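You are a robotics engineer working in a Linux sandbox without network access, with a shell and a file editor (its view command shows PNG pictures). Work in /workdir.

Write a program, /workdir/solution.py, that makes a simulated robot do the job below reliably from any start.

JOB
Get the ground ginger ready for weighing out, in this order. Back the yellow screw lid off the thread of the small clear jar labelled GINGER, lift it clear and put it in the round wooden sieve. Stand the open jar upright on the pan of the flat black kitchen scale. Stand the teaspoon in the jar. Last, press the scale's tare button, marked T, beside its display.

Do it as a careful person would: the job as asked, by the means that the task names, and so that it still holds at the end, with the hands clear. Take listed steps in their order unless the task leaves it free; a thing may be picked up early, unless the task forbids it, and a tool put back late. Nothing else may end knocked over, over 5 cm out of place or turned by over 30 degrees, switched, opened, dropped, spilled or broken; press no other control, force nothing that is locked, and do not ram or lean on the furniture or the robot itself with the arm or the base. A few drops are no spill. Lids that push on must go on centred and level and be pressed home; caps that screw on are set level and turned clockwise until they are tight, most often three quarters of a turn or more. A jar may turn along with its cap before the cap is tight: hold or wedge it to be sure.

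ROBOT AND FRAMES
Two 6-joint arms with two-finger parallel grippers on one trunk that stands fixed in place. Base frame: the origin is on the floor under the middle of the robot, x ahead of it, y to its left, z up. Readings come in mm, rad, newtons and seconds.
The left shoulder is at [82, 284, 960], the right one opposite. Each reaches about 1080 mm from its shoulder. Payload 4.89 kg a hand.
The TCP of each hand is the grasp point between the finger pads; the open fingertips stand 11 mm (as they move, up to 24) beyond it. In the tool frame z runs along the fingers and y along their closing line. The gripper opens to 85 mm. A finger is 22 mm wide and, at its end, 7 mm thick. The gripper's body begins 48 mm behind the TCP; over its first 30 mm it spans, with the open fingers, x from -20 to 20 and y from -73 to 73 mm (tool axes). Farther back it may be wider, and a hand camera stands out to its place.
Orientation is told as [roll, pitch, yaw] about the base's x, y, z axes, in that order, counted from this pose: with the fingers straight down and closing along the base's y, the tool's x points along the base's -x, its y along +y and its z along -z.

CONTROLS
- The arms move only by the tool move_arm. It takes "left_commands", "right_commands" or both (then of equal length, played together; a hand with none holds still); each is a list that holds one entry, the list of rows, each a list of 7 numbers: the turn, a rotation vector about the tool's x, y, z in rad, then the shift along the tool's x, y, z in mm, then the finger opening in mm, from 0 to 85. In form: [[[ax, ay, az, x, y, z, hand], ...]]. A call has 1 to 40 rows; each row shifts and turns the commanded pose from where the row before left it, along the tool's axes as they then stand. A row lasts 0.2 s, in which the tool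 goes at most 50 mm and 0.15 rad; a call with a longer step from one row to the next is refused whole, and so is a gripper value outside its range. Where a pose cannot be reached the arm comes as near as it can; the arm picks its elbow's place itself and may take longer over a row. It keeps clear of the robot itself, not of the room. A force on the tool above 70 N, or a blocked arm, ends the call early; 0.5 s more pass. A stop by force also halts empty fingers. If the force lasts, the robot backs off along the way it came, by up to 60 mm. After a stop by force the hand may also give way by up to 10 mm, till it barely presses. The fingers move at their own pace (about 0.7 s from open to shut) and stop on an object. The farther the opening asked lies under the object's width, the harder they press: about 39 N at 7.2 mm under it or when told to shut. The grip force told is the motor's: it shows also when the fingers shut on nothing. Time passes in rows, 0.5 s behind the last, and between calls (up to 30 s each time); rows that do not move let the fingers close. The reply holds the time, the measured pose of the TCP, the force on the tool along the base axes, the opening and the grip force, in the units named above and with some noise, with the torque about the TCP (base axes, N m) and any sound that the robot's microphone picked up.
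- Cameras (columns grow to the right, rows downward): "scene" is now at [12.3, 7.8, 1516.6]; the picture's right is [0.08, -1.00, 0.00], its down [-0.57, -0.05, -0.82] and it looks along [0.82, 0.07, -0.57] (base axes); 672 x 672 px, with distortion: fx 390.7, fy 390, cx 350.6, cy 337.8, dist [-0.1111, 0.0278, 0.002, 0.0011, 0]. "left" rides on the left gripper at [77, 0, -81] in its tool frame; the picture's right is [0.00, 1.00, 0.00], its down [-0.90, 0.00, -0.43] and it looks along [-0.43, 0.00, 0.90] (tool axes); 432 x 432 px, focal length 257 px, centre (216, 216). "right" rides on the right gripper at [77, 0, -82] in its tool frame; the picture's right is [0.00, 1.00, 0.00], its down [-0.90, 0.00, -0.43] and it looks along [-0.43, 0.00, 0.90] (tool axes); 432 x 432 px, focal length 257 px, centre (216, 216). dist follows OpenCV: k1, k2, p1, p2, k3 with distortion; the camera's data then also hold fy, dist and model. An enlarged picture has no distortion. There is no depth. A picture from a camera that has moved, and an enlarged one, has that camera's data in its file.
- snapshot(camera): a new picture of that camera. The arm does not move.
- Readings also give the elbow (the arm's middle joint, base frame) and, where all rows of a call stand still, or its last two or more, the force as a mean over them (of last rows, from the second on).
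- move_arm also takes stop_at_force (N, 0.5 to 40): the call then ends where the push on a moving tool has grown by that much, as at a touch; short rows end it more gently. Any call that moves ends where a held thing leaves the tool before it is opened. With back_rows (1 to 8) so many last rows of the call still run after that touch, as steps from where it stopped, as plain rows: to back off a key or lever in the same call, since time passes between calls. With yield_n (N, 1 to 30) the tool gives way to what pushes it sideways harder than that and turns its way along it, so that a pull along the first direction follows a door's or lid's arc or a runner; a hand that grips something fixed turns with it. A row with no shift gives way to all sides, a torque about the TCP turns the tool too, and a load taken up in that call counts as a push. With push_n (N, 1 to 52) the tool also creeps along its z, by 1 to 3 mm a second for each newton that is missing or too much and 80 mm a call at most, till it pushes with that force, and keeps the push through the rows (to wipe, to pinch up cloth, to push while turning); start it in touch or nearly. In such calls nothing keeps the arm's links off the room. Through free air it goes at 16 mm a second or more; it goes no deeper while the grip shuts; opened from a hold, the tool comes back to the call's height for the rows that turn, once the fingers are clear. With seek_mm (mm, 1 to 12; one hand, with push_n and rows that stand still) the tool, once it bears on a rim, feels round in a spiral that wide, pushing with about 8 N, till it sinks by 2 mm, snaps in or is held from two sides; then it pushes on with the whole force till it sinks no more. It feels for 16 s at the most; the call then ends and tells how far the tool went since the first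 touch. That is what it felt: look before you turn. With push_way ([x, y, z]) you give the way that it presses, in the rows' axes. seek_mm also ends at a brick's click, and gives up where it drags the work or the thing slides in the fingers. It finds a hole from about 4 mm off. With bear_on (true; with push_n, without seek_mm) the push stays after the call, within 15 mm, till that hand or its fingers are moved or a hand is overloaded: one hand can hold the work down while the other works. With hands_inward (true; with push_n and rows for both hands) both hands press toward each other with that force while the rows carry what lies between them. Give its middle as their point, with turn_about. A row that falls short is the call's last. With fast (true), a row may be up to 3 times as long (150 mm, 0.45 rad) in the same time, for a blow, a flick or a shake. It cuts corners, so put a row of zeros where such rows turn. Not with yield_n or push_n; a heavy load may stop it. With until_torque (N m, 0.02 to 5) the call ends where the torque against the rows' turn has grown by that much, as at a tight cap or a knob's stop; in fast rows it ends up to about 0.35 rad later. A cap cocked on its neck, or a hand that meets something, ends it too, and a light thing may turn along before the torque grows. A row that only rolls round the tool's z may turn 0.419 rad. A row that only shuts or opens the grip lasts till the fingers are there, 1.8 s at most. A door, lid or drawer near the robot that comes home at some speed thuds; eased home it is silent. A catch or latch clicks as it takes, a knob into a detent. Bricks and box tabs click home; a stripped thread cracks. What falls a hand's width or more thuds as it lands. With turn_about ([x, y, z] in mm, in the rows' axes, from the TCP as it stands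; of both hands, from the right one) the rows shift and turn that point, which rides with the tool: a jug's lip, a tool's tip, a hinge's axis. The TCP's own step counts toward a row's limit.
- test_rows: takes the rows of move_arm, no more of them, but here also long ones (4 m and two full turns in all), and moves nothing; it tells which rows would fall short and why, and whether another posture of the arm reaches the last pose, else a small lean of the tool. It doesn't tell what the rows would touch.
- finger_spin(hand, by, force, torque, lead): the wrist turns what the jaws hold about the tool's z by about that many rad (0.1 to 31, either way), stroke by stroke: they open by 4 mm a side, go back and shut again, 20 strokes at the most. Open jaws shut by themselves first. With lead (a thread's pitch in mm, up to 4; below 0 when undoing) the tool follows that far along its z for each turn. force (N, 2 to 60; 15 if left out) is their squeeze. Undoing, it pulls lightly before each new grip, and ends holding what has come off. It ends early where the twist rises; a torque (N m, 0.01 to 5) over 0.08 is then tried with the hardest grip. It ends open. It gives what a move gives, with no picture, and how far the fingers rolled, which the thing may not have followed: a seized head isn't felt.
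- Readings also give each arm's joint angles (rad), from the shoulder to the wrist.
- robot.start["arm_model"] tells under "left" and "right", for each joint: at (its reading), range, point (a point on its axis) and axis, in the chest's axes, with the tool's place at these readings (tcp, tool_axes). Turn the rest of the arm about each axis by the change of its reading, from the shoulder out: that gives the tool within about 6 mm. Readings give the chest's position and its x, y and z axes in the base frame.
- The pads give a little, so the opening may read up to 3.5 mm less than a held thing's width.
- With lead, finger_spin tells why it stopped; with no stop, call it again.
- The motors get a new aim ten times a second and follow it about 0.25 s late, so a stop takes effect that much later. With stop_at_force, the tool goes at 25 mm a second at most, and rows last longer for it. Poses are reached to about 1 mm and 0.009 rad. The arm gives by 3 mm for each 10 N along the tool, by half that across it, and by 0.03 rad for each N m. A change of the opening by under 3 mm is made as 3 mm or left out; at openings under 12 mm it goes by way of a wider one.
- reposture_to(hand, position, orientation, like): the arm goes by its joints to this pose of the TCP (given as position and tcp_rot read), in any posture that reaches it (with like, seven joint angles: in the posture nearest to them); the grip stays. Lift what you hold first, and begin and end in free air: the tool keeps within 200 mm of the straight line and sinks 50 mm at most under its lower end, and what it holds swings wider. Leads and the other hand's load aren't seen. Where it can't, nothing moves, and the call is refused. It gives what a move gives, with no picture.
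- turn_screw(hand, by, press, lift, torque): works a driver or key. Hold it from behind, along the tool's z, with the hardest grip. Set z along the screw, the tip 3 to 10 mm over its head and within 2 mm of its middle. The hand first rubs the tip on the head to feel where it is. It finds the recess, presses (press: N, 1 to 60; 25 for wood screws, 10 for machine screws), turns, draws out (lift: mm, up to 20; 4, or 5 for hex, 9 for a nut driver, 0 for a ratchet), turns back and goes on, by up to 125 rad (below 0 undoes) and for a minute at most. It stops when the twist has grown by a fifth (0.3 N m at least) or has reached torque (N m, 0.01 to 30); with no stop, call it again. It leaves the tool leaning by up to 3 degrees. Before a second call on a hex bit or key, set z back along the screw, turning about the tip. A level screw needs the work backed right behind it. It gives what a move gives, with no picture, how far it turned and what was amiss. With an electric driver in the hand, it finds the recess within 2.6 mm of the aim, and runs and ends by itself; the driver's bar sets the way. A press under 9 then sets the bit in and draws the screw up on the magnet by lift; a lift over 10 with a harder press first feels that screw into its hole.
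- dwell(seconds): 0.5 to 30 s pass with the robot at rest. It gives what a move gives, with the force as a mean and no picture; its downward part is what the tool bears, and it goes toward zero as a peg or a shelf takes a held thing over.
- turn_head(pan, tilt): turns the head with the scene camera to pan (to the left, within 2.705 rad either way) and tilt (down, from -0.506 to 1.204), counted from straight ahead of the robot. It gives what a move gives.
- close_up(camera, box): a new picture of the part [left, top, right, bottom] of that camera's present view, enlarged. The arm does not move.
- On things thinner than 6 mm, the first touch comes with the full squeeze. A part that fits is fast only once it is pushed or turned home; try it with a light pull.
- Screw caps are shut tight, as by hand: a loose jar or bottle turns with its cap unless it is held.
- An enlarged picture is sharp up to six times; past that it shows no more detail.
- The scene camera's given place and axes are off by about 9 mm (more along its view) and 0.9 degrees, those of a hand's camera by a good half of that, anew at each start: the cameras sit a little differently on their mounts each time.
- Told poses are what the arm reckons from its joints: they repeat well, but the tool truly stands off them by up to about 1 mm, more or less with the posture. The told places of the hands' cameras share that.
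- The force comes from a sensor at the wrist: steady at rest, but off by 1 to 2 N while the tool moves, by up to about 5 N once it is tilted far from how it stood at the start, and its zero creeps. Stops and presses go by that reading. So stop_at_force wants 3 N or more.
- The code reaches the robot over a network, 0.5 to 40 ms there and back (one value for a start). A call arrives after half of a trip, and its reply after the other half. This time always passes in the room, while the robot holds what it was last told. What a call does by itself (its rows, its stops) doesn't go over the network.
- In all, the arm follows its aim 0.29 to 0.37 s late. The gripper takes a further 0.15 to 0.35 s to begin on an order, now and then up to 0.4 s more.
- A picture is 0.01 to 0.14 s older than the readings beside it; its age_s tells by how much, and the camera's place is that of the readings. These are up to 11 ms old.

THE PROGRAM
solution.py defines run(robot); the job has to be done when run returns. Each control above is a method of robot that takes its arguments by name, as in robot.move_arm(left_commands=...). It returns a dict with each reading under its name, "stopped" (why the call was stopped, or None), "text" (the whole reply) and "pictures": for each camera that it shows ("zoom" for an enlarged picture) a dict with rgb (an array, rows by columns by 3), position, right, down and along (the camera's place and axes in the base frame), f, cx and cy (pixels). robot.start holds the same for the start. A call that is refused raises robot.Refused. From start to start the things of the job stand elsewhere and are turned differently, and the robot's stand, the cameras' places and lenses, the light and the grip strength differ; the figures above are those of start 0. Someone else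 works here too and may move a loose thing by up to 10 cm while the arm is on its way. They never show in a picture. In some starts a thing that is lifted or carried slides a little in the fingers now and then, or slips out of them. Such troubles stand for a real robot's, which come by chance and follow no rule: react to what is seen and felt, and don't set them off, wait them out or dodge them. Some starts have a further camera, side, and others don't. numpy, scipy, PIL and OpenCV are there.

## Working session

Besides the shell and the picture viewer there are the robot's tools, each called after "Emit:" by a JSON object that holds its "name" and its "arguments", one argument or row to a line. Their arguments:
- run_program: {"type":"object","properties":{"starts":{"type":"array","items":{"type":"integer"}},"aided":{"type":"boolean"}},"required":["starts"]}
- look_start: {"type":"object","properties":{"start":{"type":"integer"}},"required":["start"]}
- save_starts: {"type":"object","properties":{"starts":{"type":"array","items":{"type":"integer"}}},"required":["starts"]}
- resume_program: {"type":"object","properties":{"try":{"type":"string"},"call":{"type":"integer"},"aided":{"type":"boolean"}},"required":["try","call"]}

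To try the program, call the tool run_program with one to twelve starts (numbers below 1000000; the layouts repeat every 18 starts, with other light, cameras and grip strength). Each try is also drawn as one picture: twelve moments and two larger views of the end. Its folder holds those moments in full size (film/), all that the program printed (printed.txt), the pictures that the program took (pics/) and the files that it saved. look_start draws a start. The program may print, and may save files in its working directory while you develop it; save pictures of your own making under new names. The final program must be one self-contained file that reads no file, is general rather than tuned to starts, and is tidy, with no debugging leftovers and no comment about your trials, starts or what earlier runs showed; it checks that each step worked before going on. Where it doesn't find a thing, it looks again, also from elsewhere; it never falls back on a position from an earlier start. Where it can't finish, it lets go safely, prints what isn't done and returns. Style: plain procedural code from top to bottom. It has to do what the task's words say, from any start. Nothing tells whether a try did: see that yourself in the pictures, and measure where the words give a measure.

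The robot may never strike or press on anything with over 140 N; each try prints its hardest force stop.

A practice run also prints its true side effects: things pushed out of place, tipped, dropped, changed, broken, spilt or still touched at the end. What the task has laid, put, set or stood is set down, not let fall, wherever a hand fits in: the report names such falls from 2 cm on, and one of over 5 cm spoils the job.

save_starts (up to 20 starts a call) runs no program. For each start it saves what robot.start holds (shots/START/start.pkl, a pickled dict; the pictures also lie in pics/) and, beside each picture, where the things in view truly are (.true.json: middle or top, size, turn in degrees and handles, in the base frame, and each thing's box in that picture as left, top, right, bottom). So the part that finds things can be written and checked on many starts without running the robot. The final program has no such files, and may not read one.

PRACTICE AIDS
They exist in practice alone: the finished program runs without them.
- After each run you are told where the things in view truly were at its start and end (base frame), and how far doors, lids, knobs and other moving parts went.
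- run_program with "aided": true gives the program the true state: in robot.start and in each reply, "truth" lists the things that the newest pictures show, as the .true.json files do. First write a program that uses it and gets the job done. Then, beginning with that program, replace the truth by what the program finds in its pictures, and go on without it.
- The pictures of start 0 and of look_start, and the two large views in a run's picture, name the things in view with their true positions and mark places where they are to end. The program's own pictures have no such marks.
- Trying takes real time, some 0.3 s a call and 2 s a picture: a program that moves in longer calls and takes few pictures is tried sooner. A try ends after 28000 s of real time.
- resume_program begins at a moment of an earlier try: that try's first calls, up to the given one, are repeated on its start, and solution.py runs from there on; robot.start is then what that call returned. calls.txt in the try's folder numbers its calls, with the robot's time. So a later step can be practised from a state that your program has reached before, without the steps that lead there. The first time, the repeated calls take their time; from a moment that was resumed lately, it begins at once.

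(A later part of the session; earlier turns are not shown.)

View /workdir/dev/sheet0.png

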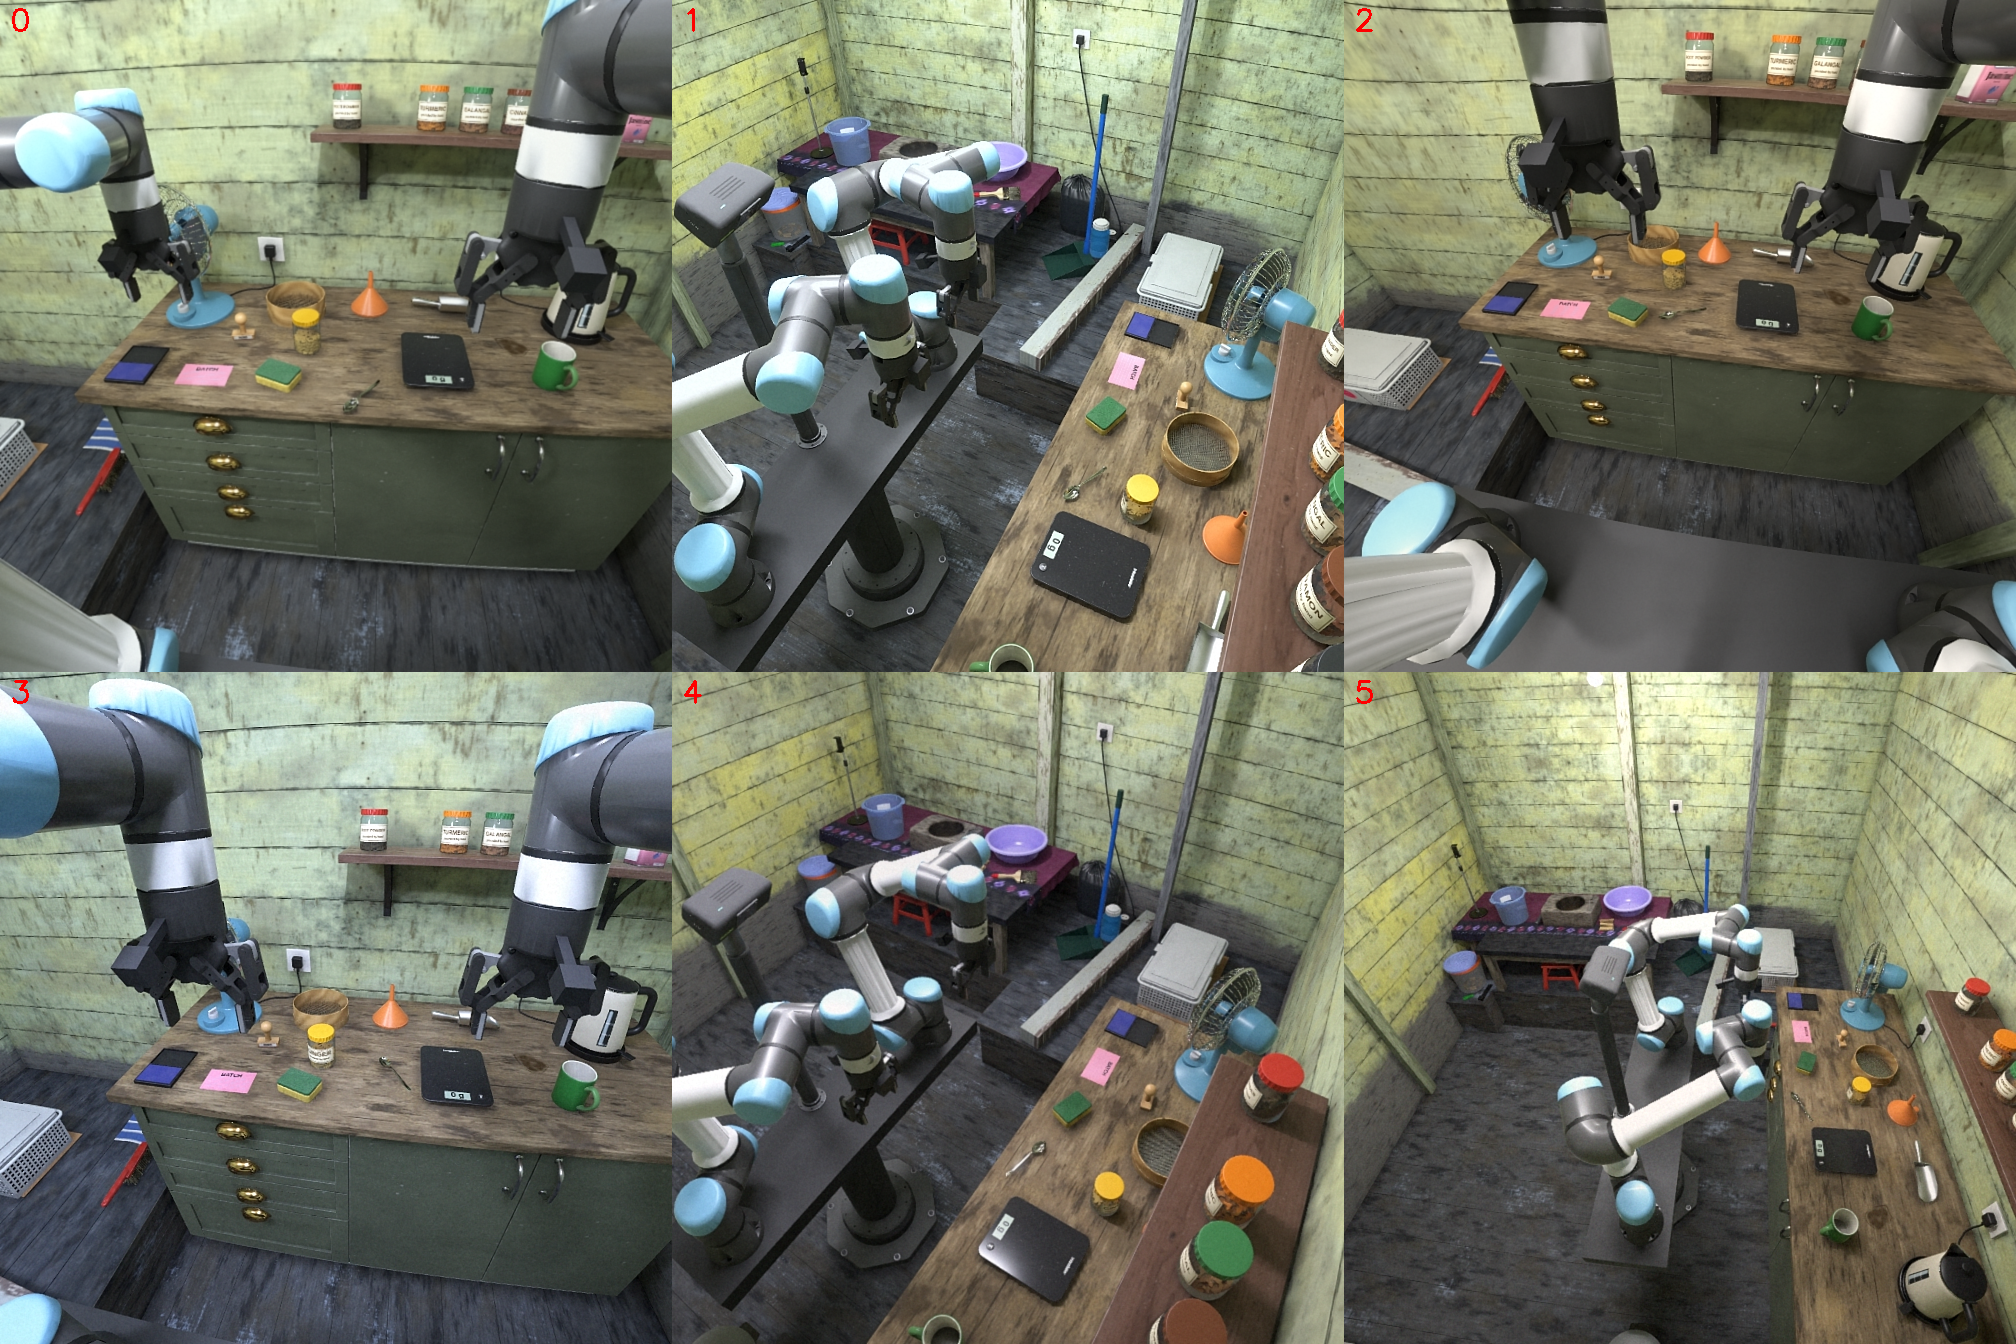

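View /workdir/dev/sheet6.png

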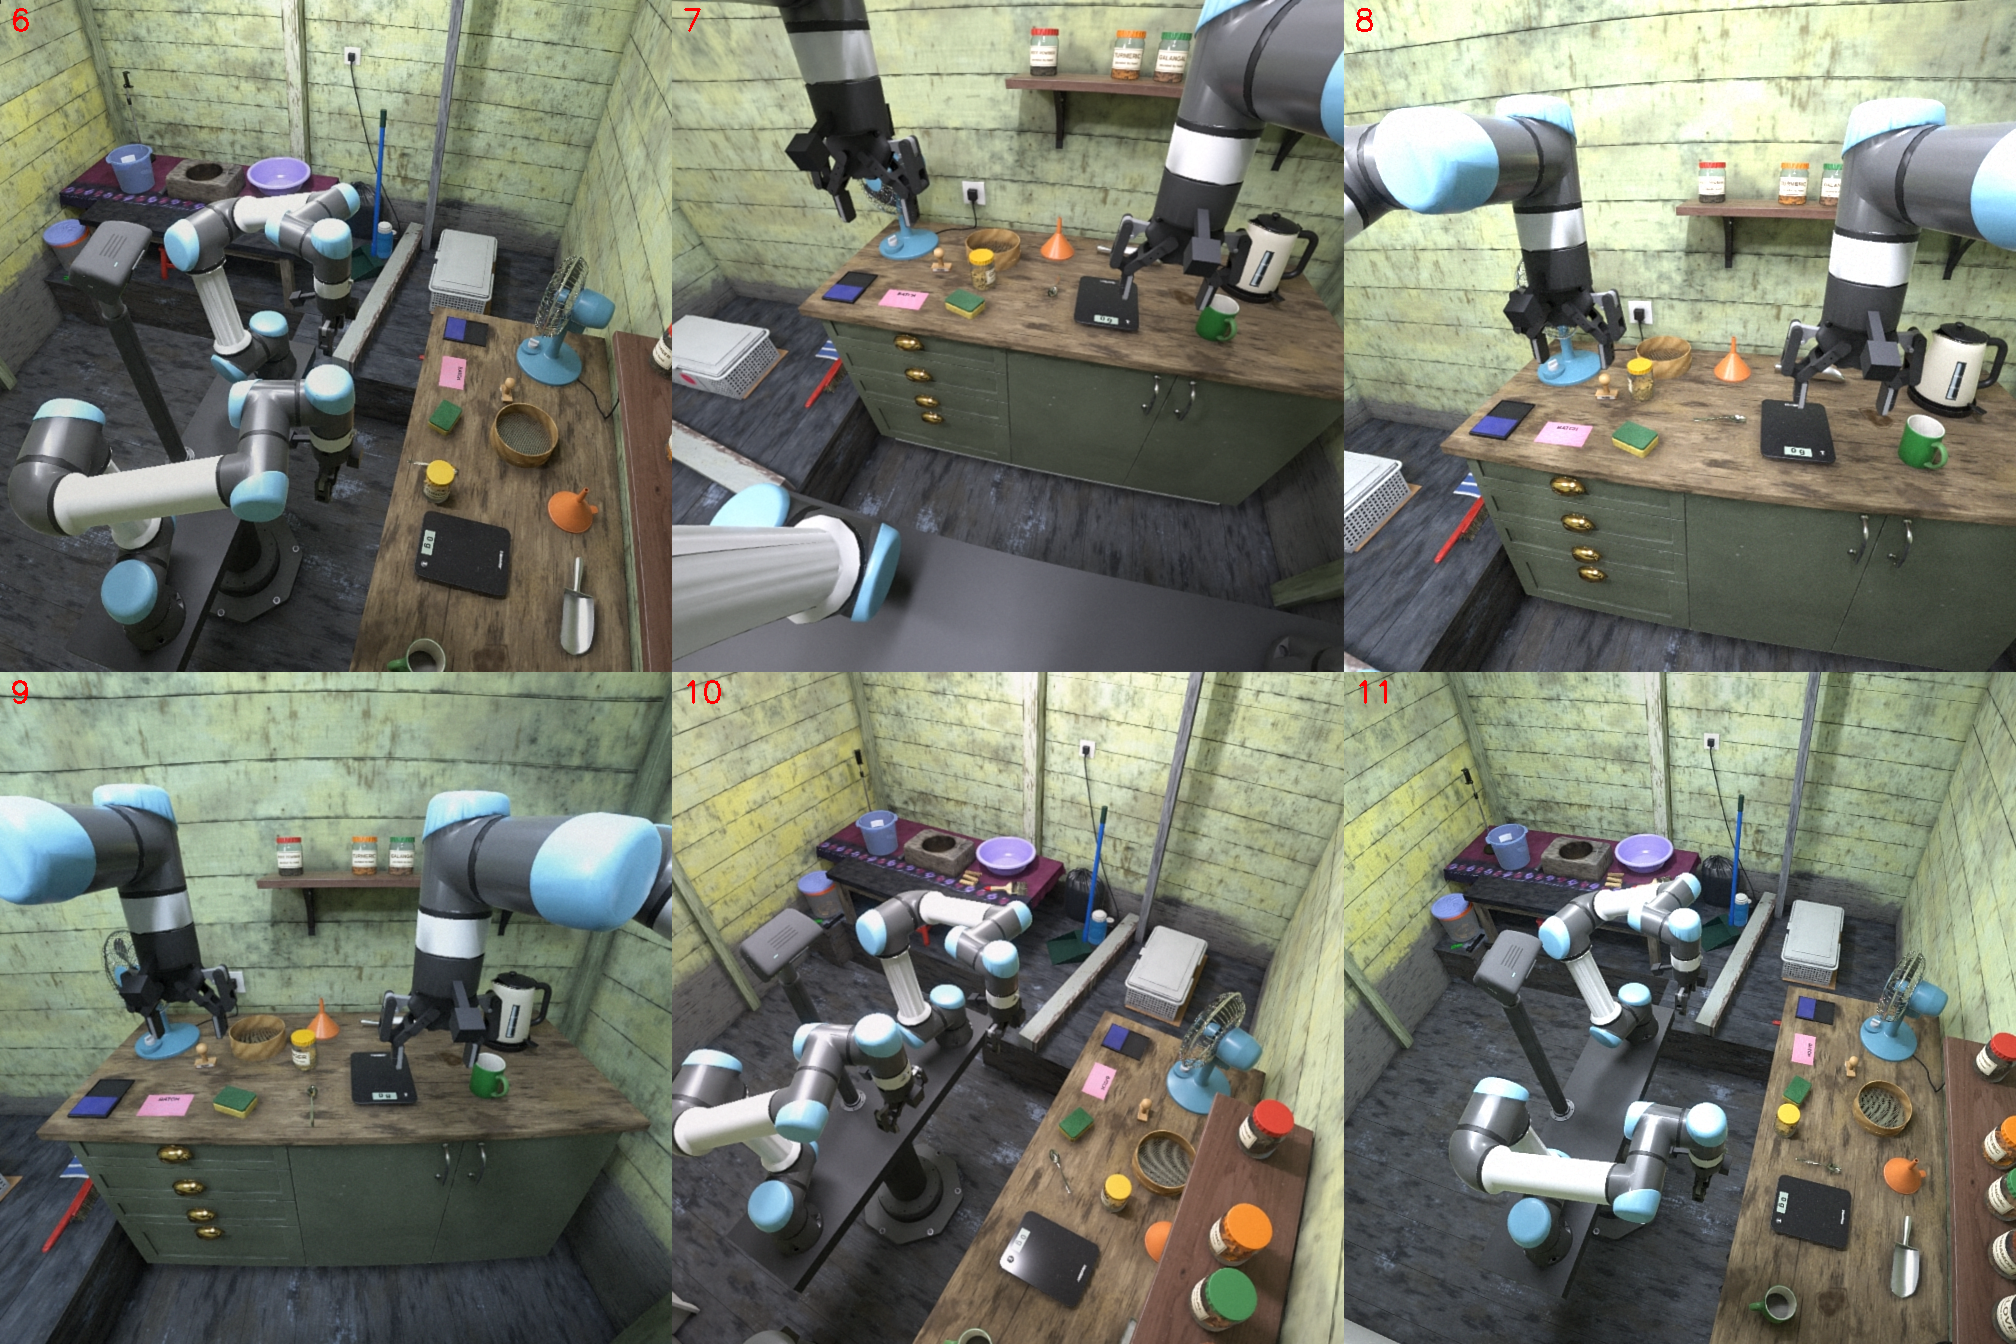

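View /workdir/dev/sheet12.png

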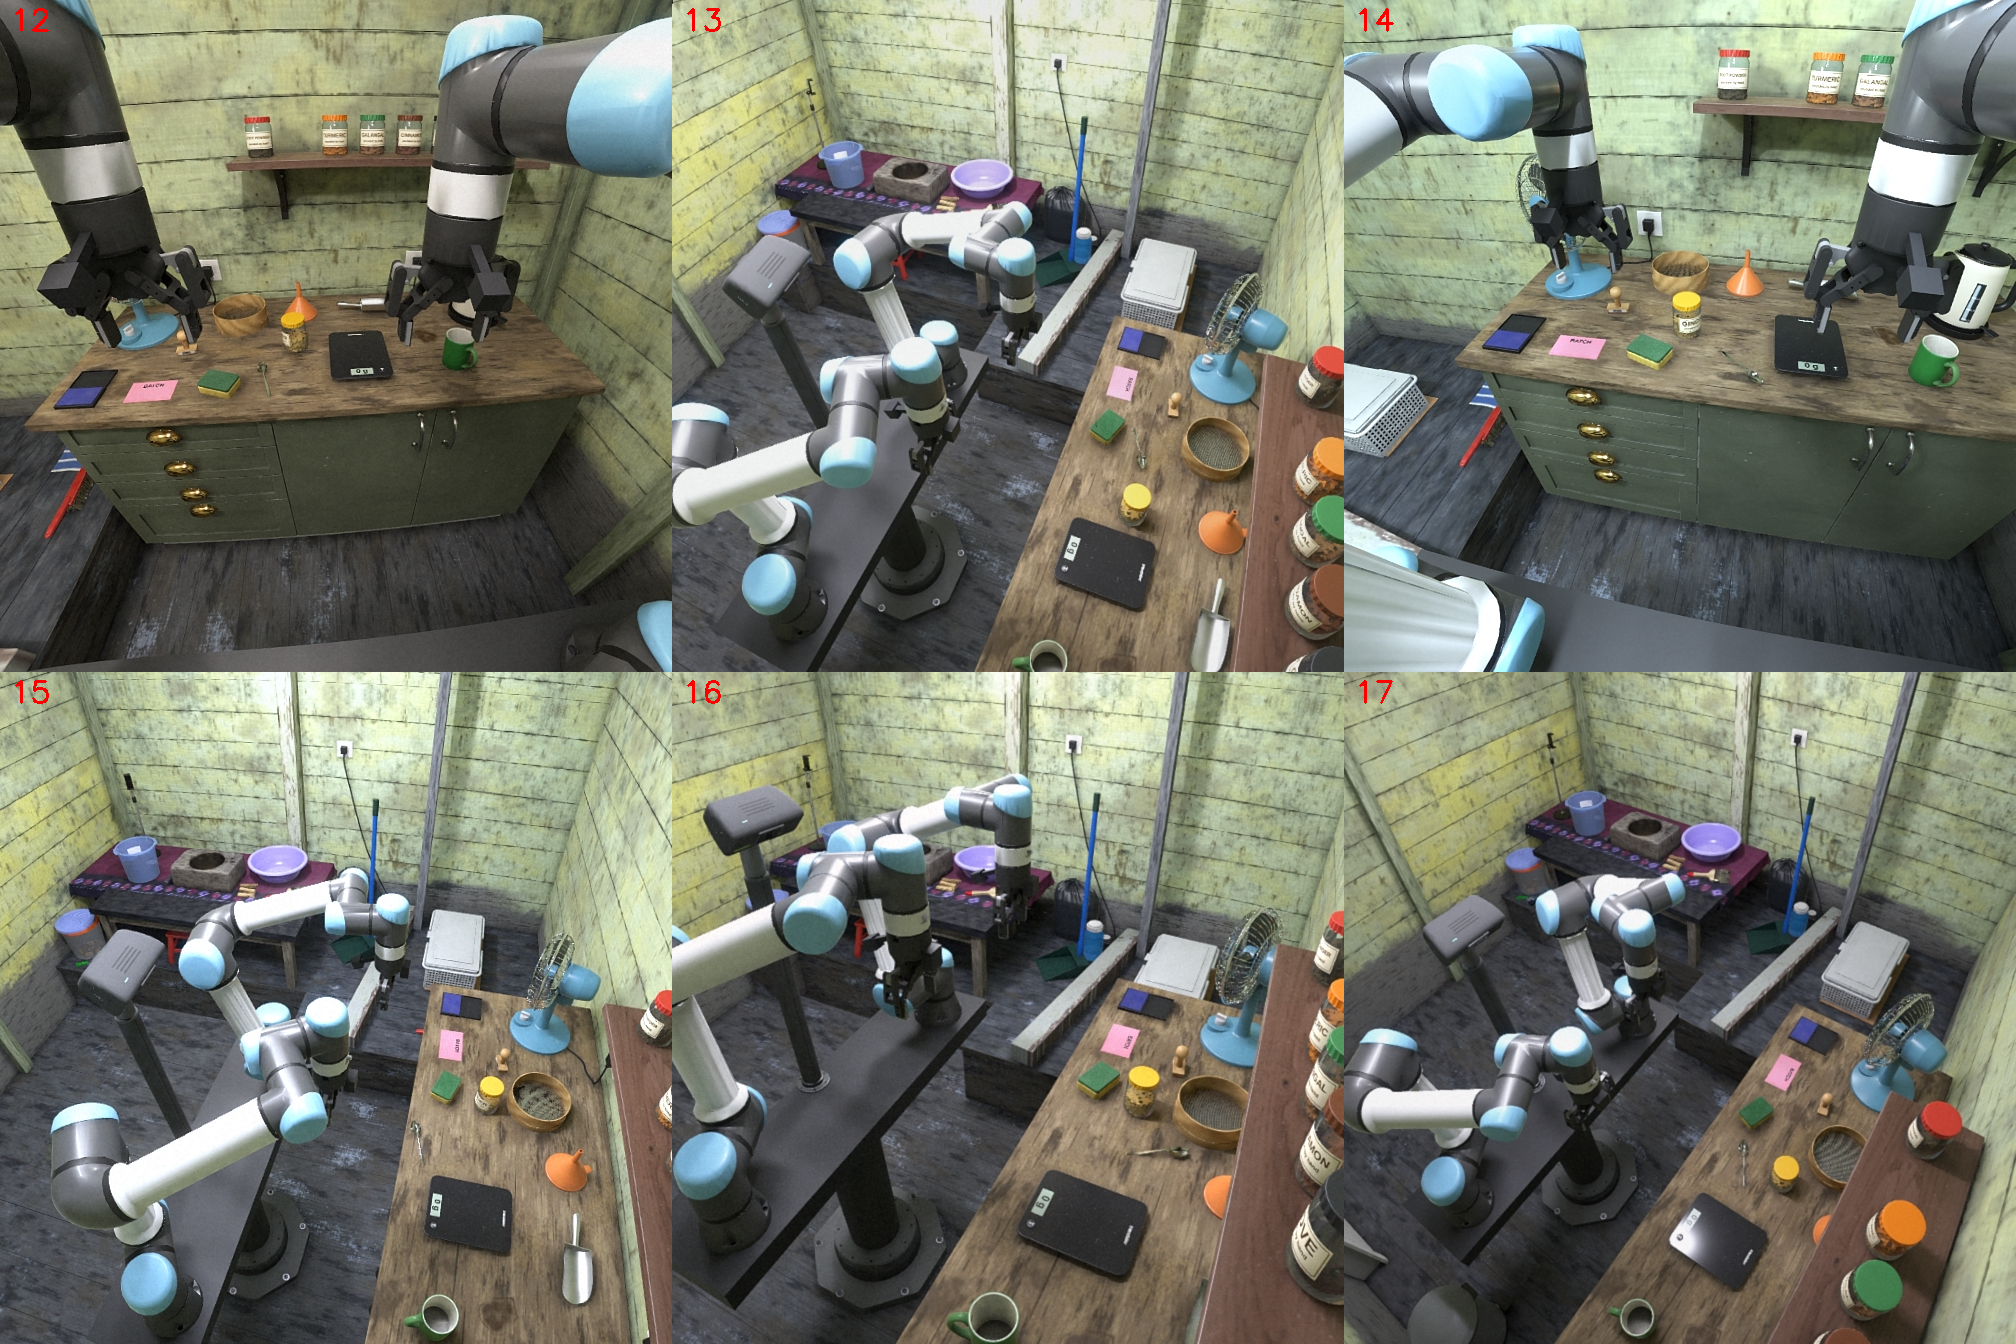

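```bash
cd /workdir; cat > dev/base.py <<'E'
import time
import numpy as np
import cv2
from scipy.spatial.transform import Rotation as Rot

DOWN = np.diag([-1.0, 1.0, -1.0])
S = {}

def note(r):
    for k, v in r.items():
        if k != 'pictures': S[k] = v
    return r

def pose(h):
    return np.array(S[h + '_position'], float), Rot.from_euler('xyz', S[h + '_tcp_rot']).as_matrix() @ DOWN

def ori(yaw=0, pitch=0, roll=0):
    "degrees; pitch>0 tips the fingers forward along the yaw heading; roll about tool z"
    return Rot.from_euler('ZY', [yaw, -pitch], degrees=True).as_matrix() @ DOWN @ Rot.from_euler('z', roll, degrees=True).as_matrix()

def rows_to(p0, R0, p1, R1, w, step=40, turn=0.13):
    rv = Rot.from_matrix(R0.T @ R1).as_rotvec()
    n = int(max(1, np.ceil(np.linalg.norm(p1 - p0) / step), np.ceil(np.linalg.norm(rv) / turn)))
    rows = []
    for i in range(n):
        Ri = R0 @ Rot.from_rotvec(rv * i / n).as_matrix()
        rows.append([*map(float, rv / n), *map(float, Ri.T @ (p1 - p0) / n), float(w)])
    return rows

def go(robot, h, p, R=None, w=85, step=40, **kw):
    p0, R0 = pose(h)
    R = R0 if R is None else R
    rows = rows_to(p0, R0, np.array(p, float), R, w, step)
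    t=time.time()
    r = note(robot.move_arm(**{h + '_commands': [rows]}, **kw))
    p1, R1 = pose(h)
    print('go', h, np.round(p,1), 'err', np.round(p1 - p, 1), np.round(Rot.from_matrix(R.T @ R1).as_rotvec(), 3), r['stopped'], list(r.get('pictures', {})), 'F',S[h+'_force'],'w',S[h+'_width'],'t',S['t'], 'wall %.1f'%(time.time()-t))
    return r
E
cat dev/base.py > solution.py; cat >> solution.py <<'E'

def run(robot):
    note(robot.start)
    T = {t['name']: t for t in robot.start['truth']}
    print(robot.start['truth'])
    print([m for m in dir(robot) if not m.startswith('_')])
    j = np.array(T['ginger jar']['centre'])
    r = go(robot, 'left', [j[0]-50, j[1], 1150], ori(0))
    print(r['text']); print(r.keys())
    r = robot.snapshot(camera='left'); print(r['text'])
    r = robot.close_up(camera='left', box=[108,108,324,324]); print(r['text'], {k:(v.shape if k=='rgb' else v) for k,v in r['pictures']['zoom'].items()})
    r = go(robot, 'right', [700,-150,1100], ori(0))
    r = robot.snapshot(camera='right')
    r = robot.close_up(camera='right', box=[108,108,324,324])
    r = go(robot, 'right', [650,0,1050], ori(30))
    r = robot.snapshot(camera='right')
    r = robot.close_up(camera='right', box=[108,108,324,324])
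    r = go(robot, 'right', [j[0]-100,j[1]-100,1000], ori(45,70))
    print(r['text'])
    r = robot.snapshot(camera='right')
    r = robot.close_up(camera='right', box=[108,108,324,324])
    r = robot.snapshot(camera='scene')
    r = robot.close_up(camera='scene', box=[250,200,450,400]); print(r['text'], {k:(v.shape if k=='rgb' else v) for k,v in r['pictures']['zoom'].items()})
    r = robot.test_rows(left_commands=[[[0,0,0,-400,0,0,85]]]); print(r)
E
```

```text
(no output)
```

Emit:
{"name": "run_program", "arguments": {
  "starts": [0],
  "aided": true
}}

```text
start 0: the program ran to its end; ended at 10 s after 15 calls; force stops 0; side effects: none; picture: runs/002_start0/film.png
truly, at the start (base frame, mm): ginger jar middle [836.0, 183.0, 950.0], turned 94.0 degrees; screw lid of the ginger jar middle [836.0, 183.0, 996.0], turned 94.0 degrees; drum sieve middle [1017.0, 248.0, 931.0], turned 97.0 degrees; kitchen scale pan top [818.0, -150.0, 918.0], turned -90.0 degrees; teaspoon middle [659.0, 26.0, 907.0], turned 148.0 degrees; kitchen scale tare button middle [714.0, -205.0, 919.0], slid to -0.0 (shut 0.0, open 2.0); batch card middle [700.0, 420.0, 901.0], turned -88.0 degrees; sponge middle [700.0, 230.0, 916.0]; ink pad middle [684.0, 610.0, 906.0], turned 0.0 degrees; rubber stamp middle [870.0, 370.0, 939.0], turned -80.0 degrees
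truly, at the end (base frame, mm): ginger jar middle [836.0, 183.0, 950.0], turned 94.0 degrees; screw lid of the ginger jar middle [836.0, 183.0, 996.0], turned 94.0 degrees; drum sieve middle [1017.0, 248.0, 931.0], turned 97.0 degrees; teaspoon middle [659.0, 26.0, 907.0], turned 148.0 degrees; sponge middle [700.0, 230.0, 916.0]; kitchen scale middle [800.0, -150.0, 909.0], turned -90.0 degrees; rubber stamp middle [870.0, 370.0, 939.0], turned -80.0 degrees; funnel middle [1070.0, 30.0, 962.0], turned 20.0 degrees; batch card middle [700.0, 420.0, 901.0], turned -88.0 degrees; top drawer middle [835.0, 400.0, 779.0], slid to 0.0 (shut 0.0, open 455.0); desk fan vanes middle [965.0, 563.0, 1165.0], turned to 0.0 degrees (shut 0.0, open 180.0); root powder jar middle [1090.0, 100.0, 1460.0], turned -90.0 degrees; desk fan middle [1005.0, 548.0, 1099.0], turned -110.0 degrees; desk fan plug middle [1188.0, 360.0, 1030.0], turned -90.0 degrees
truly, parts that move: kitchen scale tare button slides from 0 (shut) to 2 (open) mm: -0 at the start, -0 to -0 on the way, -0 at the end; desk fan vanes turns from 0 (shut) to 180 (open) degrees: 0 at the start, 0 to 0 on the way, 0 at the end; top drawer slides from 0 (shut) to 455 (open) mm: 0 at the start, 0 to 0 on the way, 0 at the end
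nd (1 is at the shoulder); short by 356.0 mm and 0.0 rad; no clear posture reaches the last pose from here)', 'left hand would fall short': 'row 1 (row 1: joint 3 at its end (1 is at the shoulder); short by 356.0 mm and 0.0 rad; no clear posture reaches the last pose from here)', 'truth': [{'name': 'ginger jar', 'centre': [836.0, 183.0, 950.0], 'size': [72.0, 70.0, 100.0], 'yaw': 94.0, 'tilt': 0, 'foot_top_z': [900.0, 1000.0]}, {'name': 'screw lid of the ginger jar', 'centre': [836.0, 183.0, 996.0], 'size': [70.0, 68.0, 14.0], 'yaw': 94.0, 'tilt': 0, 'foot_top_z': [989.0, 1003.0]}, {'name': 'drum sieve', 'centre': [1017.0, 248.0, 931.0], 'size': [178.0, 175.0, 62.0], 'yaw': 97.0, 'tilt': 0, 'foot_top_z': [900.0, 962.0]}, {'name': 'teaspoon', 'centre': [659.0, 26.0, 907.0], 'size': [140.0, 29.0, 14.0], 'yaw': 148.0, 'tilt': 0, 'foot_top_z': [900.0, 914.0], 'handles': [[675.0, 16.0, 907.0]]}, {'name': 'sponge', 'centre': [700.0, 230.0, 916.0], 'corners': [[687.0, 282.0, 903.0], [657.0, 198.0, 903.0], [713.0, 178.0, 903.0], [744.0, 262.0, 917.0]], 'top_z': 932.0}, {'name': 'kitchen scale', 'centre': [800.0, -150.0, 909.0], 'size': [170.0, 220.0, 18.0], 'yaw': -90.0, 'tilt': 0, 'foot_top_z': [900.0, 918.0]}, {'name': 'rubber stamp', 'centre': [870.0, 370.0, 939.0], 'size': [62.0, 32.0, 78.0], 'yaw': -80.0, 'tilt': 0, 'foot_top_z': [900.0, 978.0]}, {'name': 'funnel', 'centre': [1070.0, 30.0, 962.0], 'size': [135.0, 115.0, 125.0], 'yaw': 20.0, 'tilt': 0, 'foot_top_z': [900.0, 1025.0]}, {'name': 'batch card', 'centre': [700.0, 420.0, 901.0], 'size': [127.0, 76.0, 2.0], 'yaw': -88.0, 'tilt': 0, 'foot_top_z': [900.0, 902.0]}, {'name': 'top drawer', 'centre': [835.0, 400.0, 779.0], 'handles': [[613.0, 400.0, 795.0]], 'moves': 'slides', 'axis': [-1.0, 0.0, 0.0], 'now': 0.0, 'shut_open':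 [0.0, 455.0]}, {'name': 'desk fan vanes', 'centre': [965.0, 563.0, 1165.0], 'moves': 'turns', 'axis': [0.94, -0.34, 0.0], 'pivot': [991.0, 553.0, 1165.0], 'now': 0.0, 'shut_open': [0.0, 180.0]}, {'name': 'root powder jar', 'centre': [1090.0, 100.0, 1460.0], 'size': [72.0, 70.0, 100.0], 'yaw': -90.0, 'tilt': 0, 'foot_top_z': [1410.0, 1510.0]}, {'name': 'desk fan', 'centre': [1005.0, 548.0, 1099.0], 'size': [268.0, 220.0, 399.0], 'yaw': -110.0, 'tilt': 0, 'foot_top_z': [900.0, 1299.0], 'handles': [[1000.0, 550.0, 1037.0]]}, {'name': 'desk fan plug', 'centre': [1188.0, 360.0, 1030.0], 'size': [36.0, 40.0, 43.0], 'yaw': -90.0, 'tilt': 90, 'foot_top_z': [1010.0, 1050.0]}], 'pictures': {}}
```

```bash
cd /workdir; ls runs/002_start0 runs/002_start0/*/; cat runs/002_start0/calls.txt; cut -c1-900 runs/002_start0/printed.txt
```

```text
runs/002_start0:
calls.txt
film
film.png
pics
printed.txt
solution.py

runs/002_start0/film/:
00_0s.png
01_0s.png
02_5s.png
03_5s.png
04_5s.png
05_5s.png
06_10s.png
07_10s.png
08_10s.png
09_10s.png
10_10s.png
11_10s.png

runs/002_start0/pics/:
000_left.json
000_left.png
000_right.json
000_right.png
000_scene.json
000_scene.png
002_left.json
002_left.png
003_zoom.json
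003_zoom.png
006_right.json
006_right.png
007_zoom.json
007_zoom.png
009_right.json
009_right.png
010_zoom.json
010_zoom.png
012_right.json
012_right.png
013_zoom.json
013_zoom.png
014_scene.json
014_scene.png
015_zoom.json
015_zoom.png
1 2.4 s move_arm
2 2.5 s snapshot
3 2.5 s close_up
4 5.1 s move_arm
5 5.2 s snapshot
6 5.2 s close_up
7 6.9 s move_arm
8 7.0 s snapshot
9 7.0 s close_up
10 9.7 s move_arm
11 9.7 s snapshot
12 9.7 s close_up
13 9.8 s snapshot
14 9.8 s close_up
15 9.8 s test_rows
[{'name': 'ginger jar', 'centre': [836.0, 183.0, 950.0], 'size': [72.0, 70.0, 100.0], 'yaw': 94.0, 'tilt': 0, 'foot_top_z': [900.0, 1000.0]}, {'name': 'screw lid of the ginger jar', 'centre': [836.0, 183.0, 996.0], 'size': [70.0, 68.0, 14.0], 'yaw': 94.0, 'tilt': 0, 'foot_top_z': [989.0, 1003.0]}, {'name': 'drum sieve', 'centre': [1017.0, 248.0, 931.0], 'size': [178.0, 175.0, 62.0], 'yaw': 97.0, 'tilt': 0, 'foot_top_z': [900.0, 962.0]}, {'name': 'kitchen scale pan', 'top': [818.0, -150.0, 918.0], 'size': [146.0, 140.0], 'yaw': -90.0}, {'name': 'teaspoon', 'centre': [659.0, 26.0, 907.0], 'size': [140.0, 29.0, 14.0], 'yaw': 148.0, 'tilt': 0, 'foot_top_z': [900.0, 914.0], 'handles': [[675.0, 16.0, 907.0]]}, {'name': 'kitchen scale tare button', 'centre': [714.0, -205.0, 919.0], 'handles': [[714.0, -205.0, 921.0]], 'moves': 'slides', 'axis': [0.0, 0.0, -1.0], 'now': -0.0, 'shut_open': [0.0, 
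['Refused', 'start']
go left [ 786.  183. 1150.] err [ 0.  -0.1 -0.7] [-0.002  0.002  0.   ] None [] F [0.2, 0.0, -0.3] w 85.2 t 2.4 wall 1.5
t: 2.4
left_position: [786.0, 182.9, 1149.3]
left_tcp_rot: [0.002, 0.002, 0.0]
left_force: [0.2, 0.0, -0.3]
left_wrist_torque: [0.0, 0.0, -0.01]
left_width: 85.2
left_grip_force: 0.0
left_joint angles: [0.14, 0.703, 0.0, 0.59, 1.292, 1.571, 0.14]
left_elbow: [331.0, 375.1, 1283.9]
right_position: [359.8, -146.5, 1304.4]
right_tcp_rot: [0.003, 0.0, -0.002]
right_force: [-0.1, -0.3, 0.1]
right_wrist_torque: [0.04, -0.02, -0.01]
right_width: 85.2
right_grip_force: 0.1
right_joint angles: [0.401, -0.171, 0.0, 1.299, 1.129, 1.567, 0.403]
right_elbow: [-9.3, -441.8, 1379.1]
left joints allow a turn about the tool's z of: [3.142, -2.793]
chest position: [0.2, -0.0, 960.0]
chest axes: [[1.0, -0.0002, -0.0002], [0.0002, 1.0, 0.0], [0.0002, 0.0, 1.0]]
head pan, tilt: [0.08, 0.611]
dict_keys(['stopped', 'text', 't', 'left_position', 'left_tcp_rot', 'left_force', 'left_wrist_torque', 'left_width', 'left_grip_force', 'left_joint angles', 'left_elbow', 'right_position', 'right_tcp_rot', 'right_force', 'right_wrist_torque', 'right_width', 'right_grip_force', 'right_joint angles', 'right_elbow', "left joints allow a turn about the tool's z of", 'chest position', 'chest axes', 'head pan, tilt', 'truth', 'pictures'])
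taken
2.00 times; it has an f, cx and cy of its own {'position': array([ 708.3,  182.8, 1230.6]), 'right': array([7.0e-04, 1.0e+00, 1.4e-03]), 'down': array([ 0.9039, -0.0012,  0.4277]), 'along': array([ 4.277e-01,  9.000e-04, -9.039e-01]), 'f': 513.4, 'cx': 216.0, 'cy': 216.0, 'age_s': 0.023, 'rgb': (432, 432, 3)}
go right [ 700 -150 1100] err [-0.5  0.5  0.5] [-0.003  0.003  0.002] None [] F [0.0, -0.4, -0.2] w 85.2 t 5.1 wall 1.7
go right [ 650    0 1050] err [-0.3  0.7 -0.2] [ 0.007 -0.002 -0.004] None [] F [0.0, -0.3, -0.2] w 85.2 t 6.9 wall 1.2
go right [ 736.   83. 1000.] err [-0.6 -0.7 -0.5] [0.001 0.004 0.007] None [] F [1.6, 0.4, -2.3] w 85.2 t 9.7 wall 1.9
t: 9.7
left_position: [785.8, 183.3, 1150.4]
left_tcp_rot: [0.0, 0.0, 0.0]
left_force: [0.3, 0.1, 0.4]
left_wrist_torque: [0.0, 0.05, 0.01]
left_width: 85.2
left_grip_force: 0.0
left_joint angles: [0.14, 0.703, 0.0, 0.59, 1.293, 1.571, 0.14]
left_elbow: [331.0, 375.1, 1283.9]
right_position: [735.4, 82.3, 999.5]
right_tcp_rot: [0.018, -1.218, 0.765]
right_force: [1.6, 0.4, -2.3]
right_wrist_torque: [0.21, -0.13, 0.14]
right_width: 85.2
right_grip_force: 0.1
right_joint angles: [0.368, 0.754, 0.0, 1.611, 3.553, 1.183, -0.145]
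right_elbow: [328.9, -309.0, 1270.1]
right joints allow a turn about the tool's z of: [3.142, -2.793]
chest position: [-0.1, 0.1, 960.0]
chest axes: [[1.0, 0.0, 0.0001], [0.0, 1.0, 0.0], [-0.0001, 0.0, 1.0]]
head pan, tilt: [0.08, 0.611]
3.28 times; it has an f, cx and cy of its own {'position': array([  12.4,    7.8, 1516.6]), 'right': array([ 0.0797, -0.9968,  0.    ]), 'down': array([-0.5715, -0.0457, -0.8193]), 'along': array([ 0.8167,  0.0653, -0.5733]), 'f': 1283.3, 'cx': 338.4, 'cy': 464.9, 'age_s': 0.049, 'rgb': (672, 672, 3)}
{'stopped': None, 'text': 'left hand would fall short: row 1 (row 1: joint 3 at its end (1 is at the shoulder); short by 356.0 mm and 0.0 rad; no clear posture reaches the last pose from here)', 'left hand would fall short': 'row 1 (row 1: joint 3 at its end (1 is at the shoulder); short by 356.0 mm and 0.0 rad; no clear posture reaches the last pose from here)', 'truth': [{'name': 'ginger jar', 'centre': [836.0, 183.0, 950.0], 'size': [72.0, 70.0, 100.0], 'yaw': 94.0, 'tilt': 0, 'foot_top_z': [900.0, 1000.0]}, {'name': 'screw lid of the ginger jar', 'centre': [836.0, 183.0, 996.0], 'size': [70.0, 68.0, 14.0], 'yaw': 94.0, 'tilt': 0, 'foot_top_z': [989.0, 1003.0]}, {'name': 'drum sieve', 'centre': [1017.0, 248.0, 931.0], 'size': [178.0, 175.0, 62.0], 'yaw': 97.0, 'tilt': 0, 'foot_top_z': [900.0, 962.0]}, {'name': 'teaspoon', 'centre': [659.0, 26.0, 907.0], 'size': [140.0, 29.0, 14.0], 'y
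```

View /workdir/runs/002_start0/film.png

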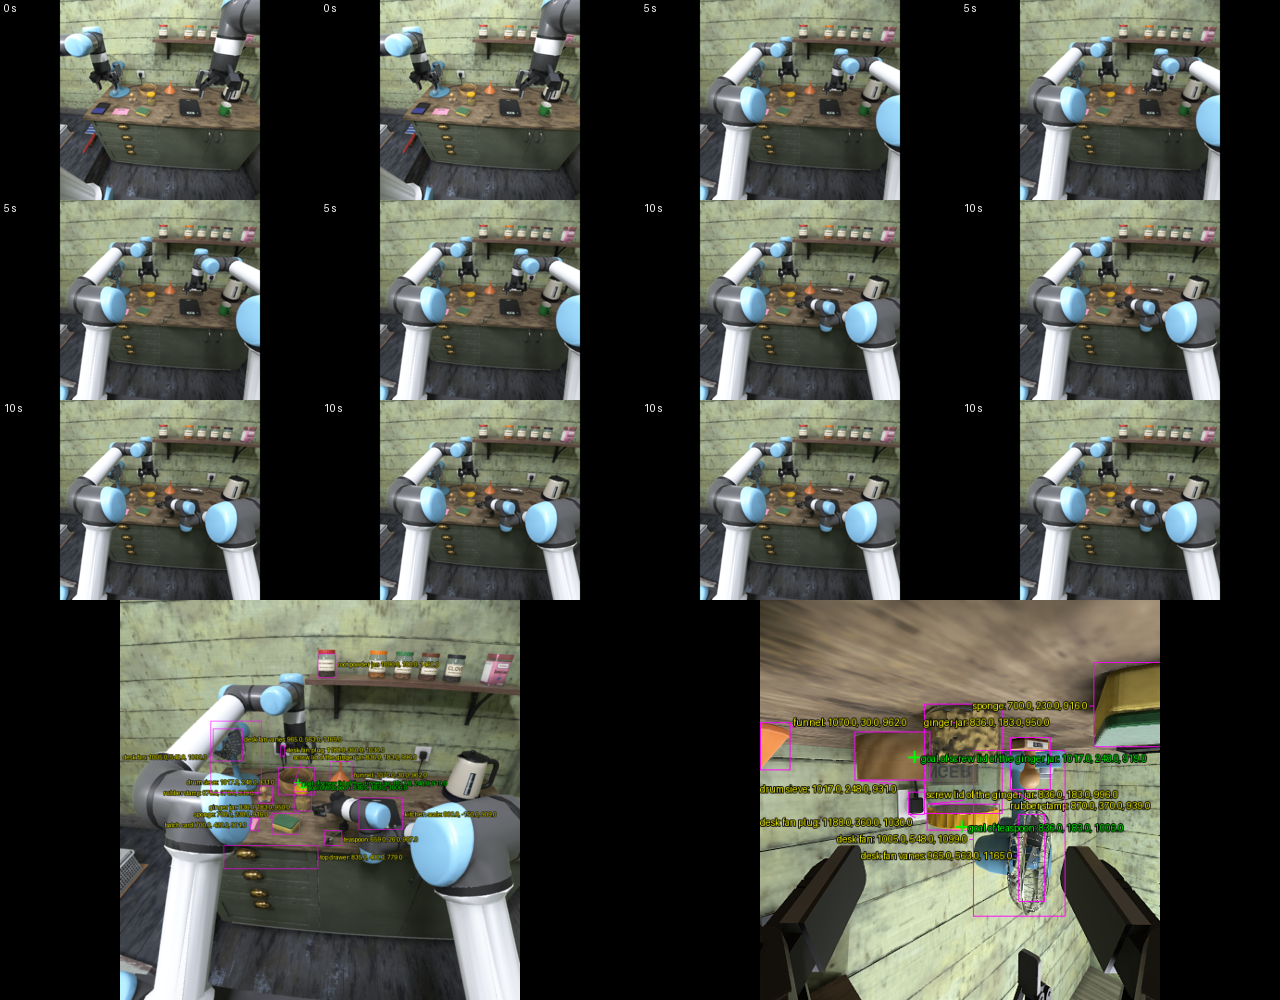

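```bash
cd /workdir; cat > dev/tile.py <<'E'
import sys, cv2, numpy as np, os
out=sys.argv[1]; n=int(sys.argv[2]); sz=int(sys.argv[3]); fs=sys.argv[4:]
ims=[]
for f in fs:
    im=cv2.imread(f); h,w=im.shape[:2]; k=sz/max(h,w)
    im=cv2.resize(im,(int(w*k),int(h*k)),interpolation=cv2.INTER_AREA if k<1 else cv2.INTER_CUBIC)
    c=np.zeros((sz,sz,3),np.uint8); c[:im.shape[0],:im.shape[1]]=im
    lab='/'.join([p for p in f.split('/') if p not in('pics','runs')][-2:])[:-4]
    cv2.putText(c,lab,(4,14),0,0.45,(0,0,0),3);cv2.putText(c,lab,(4,14),0,0.45,(0,255,255),1); ims.append(c)
while len(ims)%n: ims.append(np.zeros((sz,sz,3),np.uint8))
cv2.imwrite(out,np.vstack([np.hstack(ims[i:i+n]) for i in range(0,len(ims),n)]))
E
P=runs/002_start0/pics; python3 dev/tile.py dev/t.png 4 480 $P/002_left.png $P/003_zoom.png $P/006_right.png $P/007_zoom.png $P/009_right.png $P/010_zoom.png $P/012_right.png $P/013_zoom.png $P/014_scene.png $P/015_zoom.png
```

```text
(no output)
```

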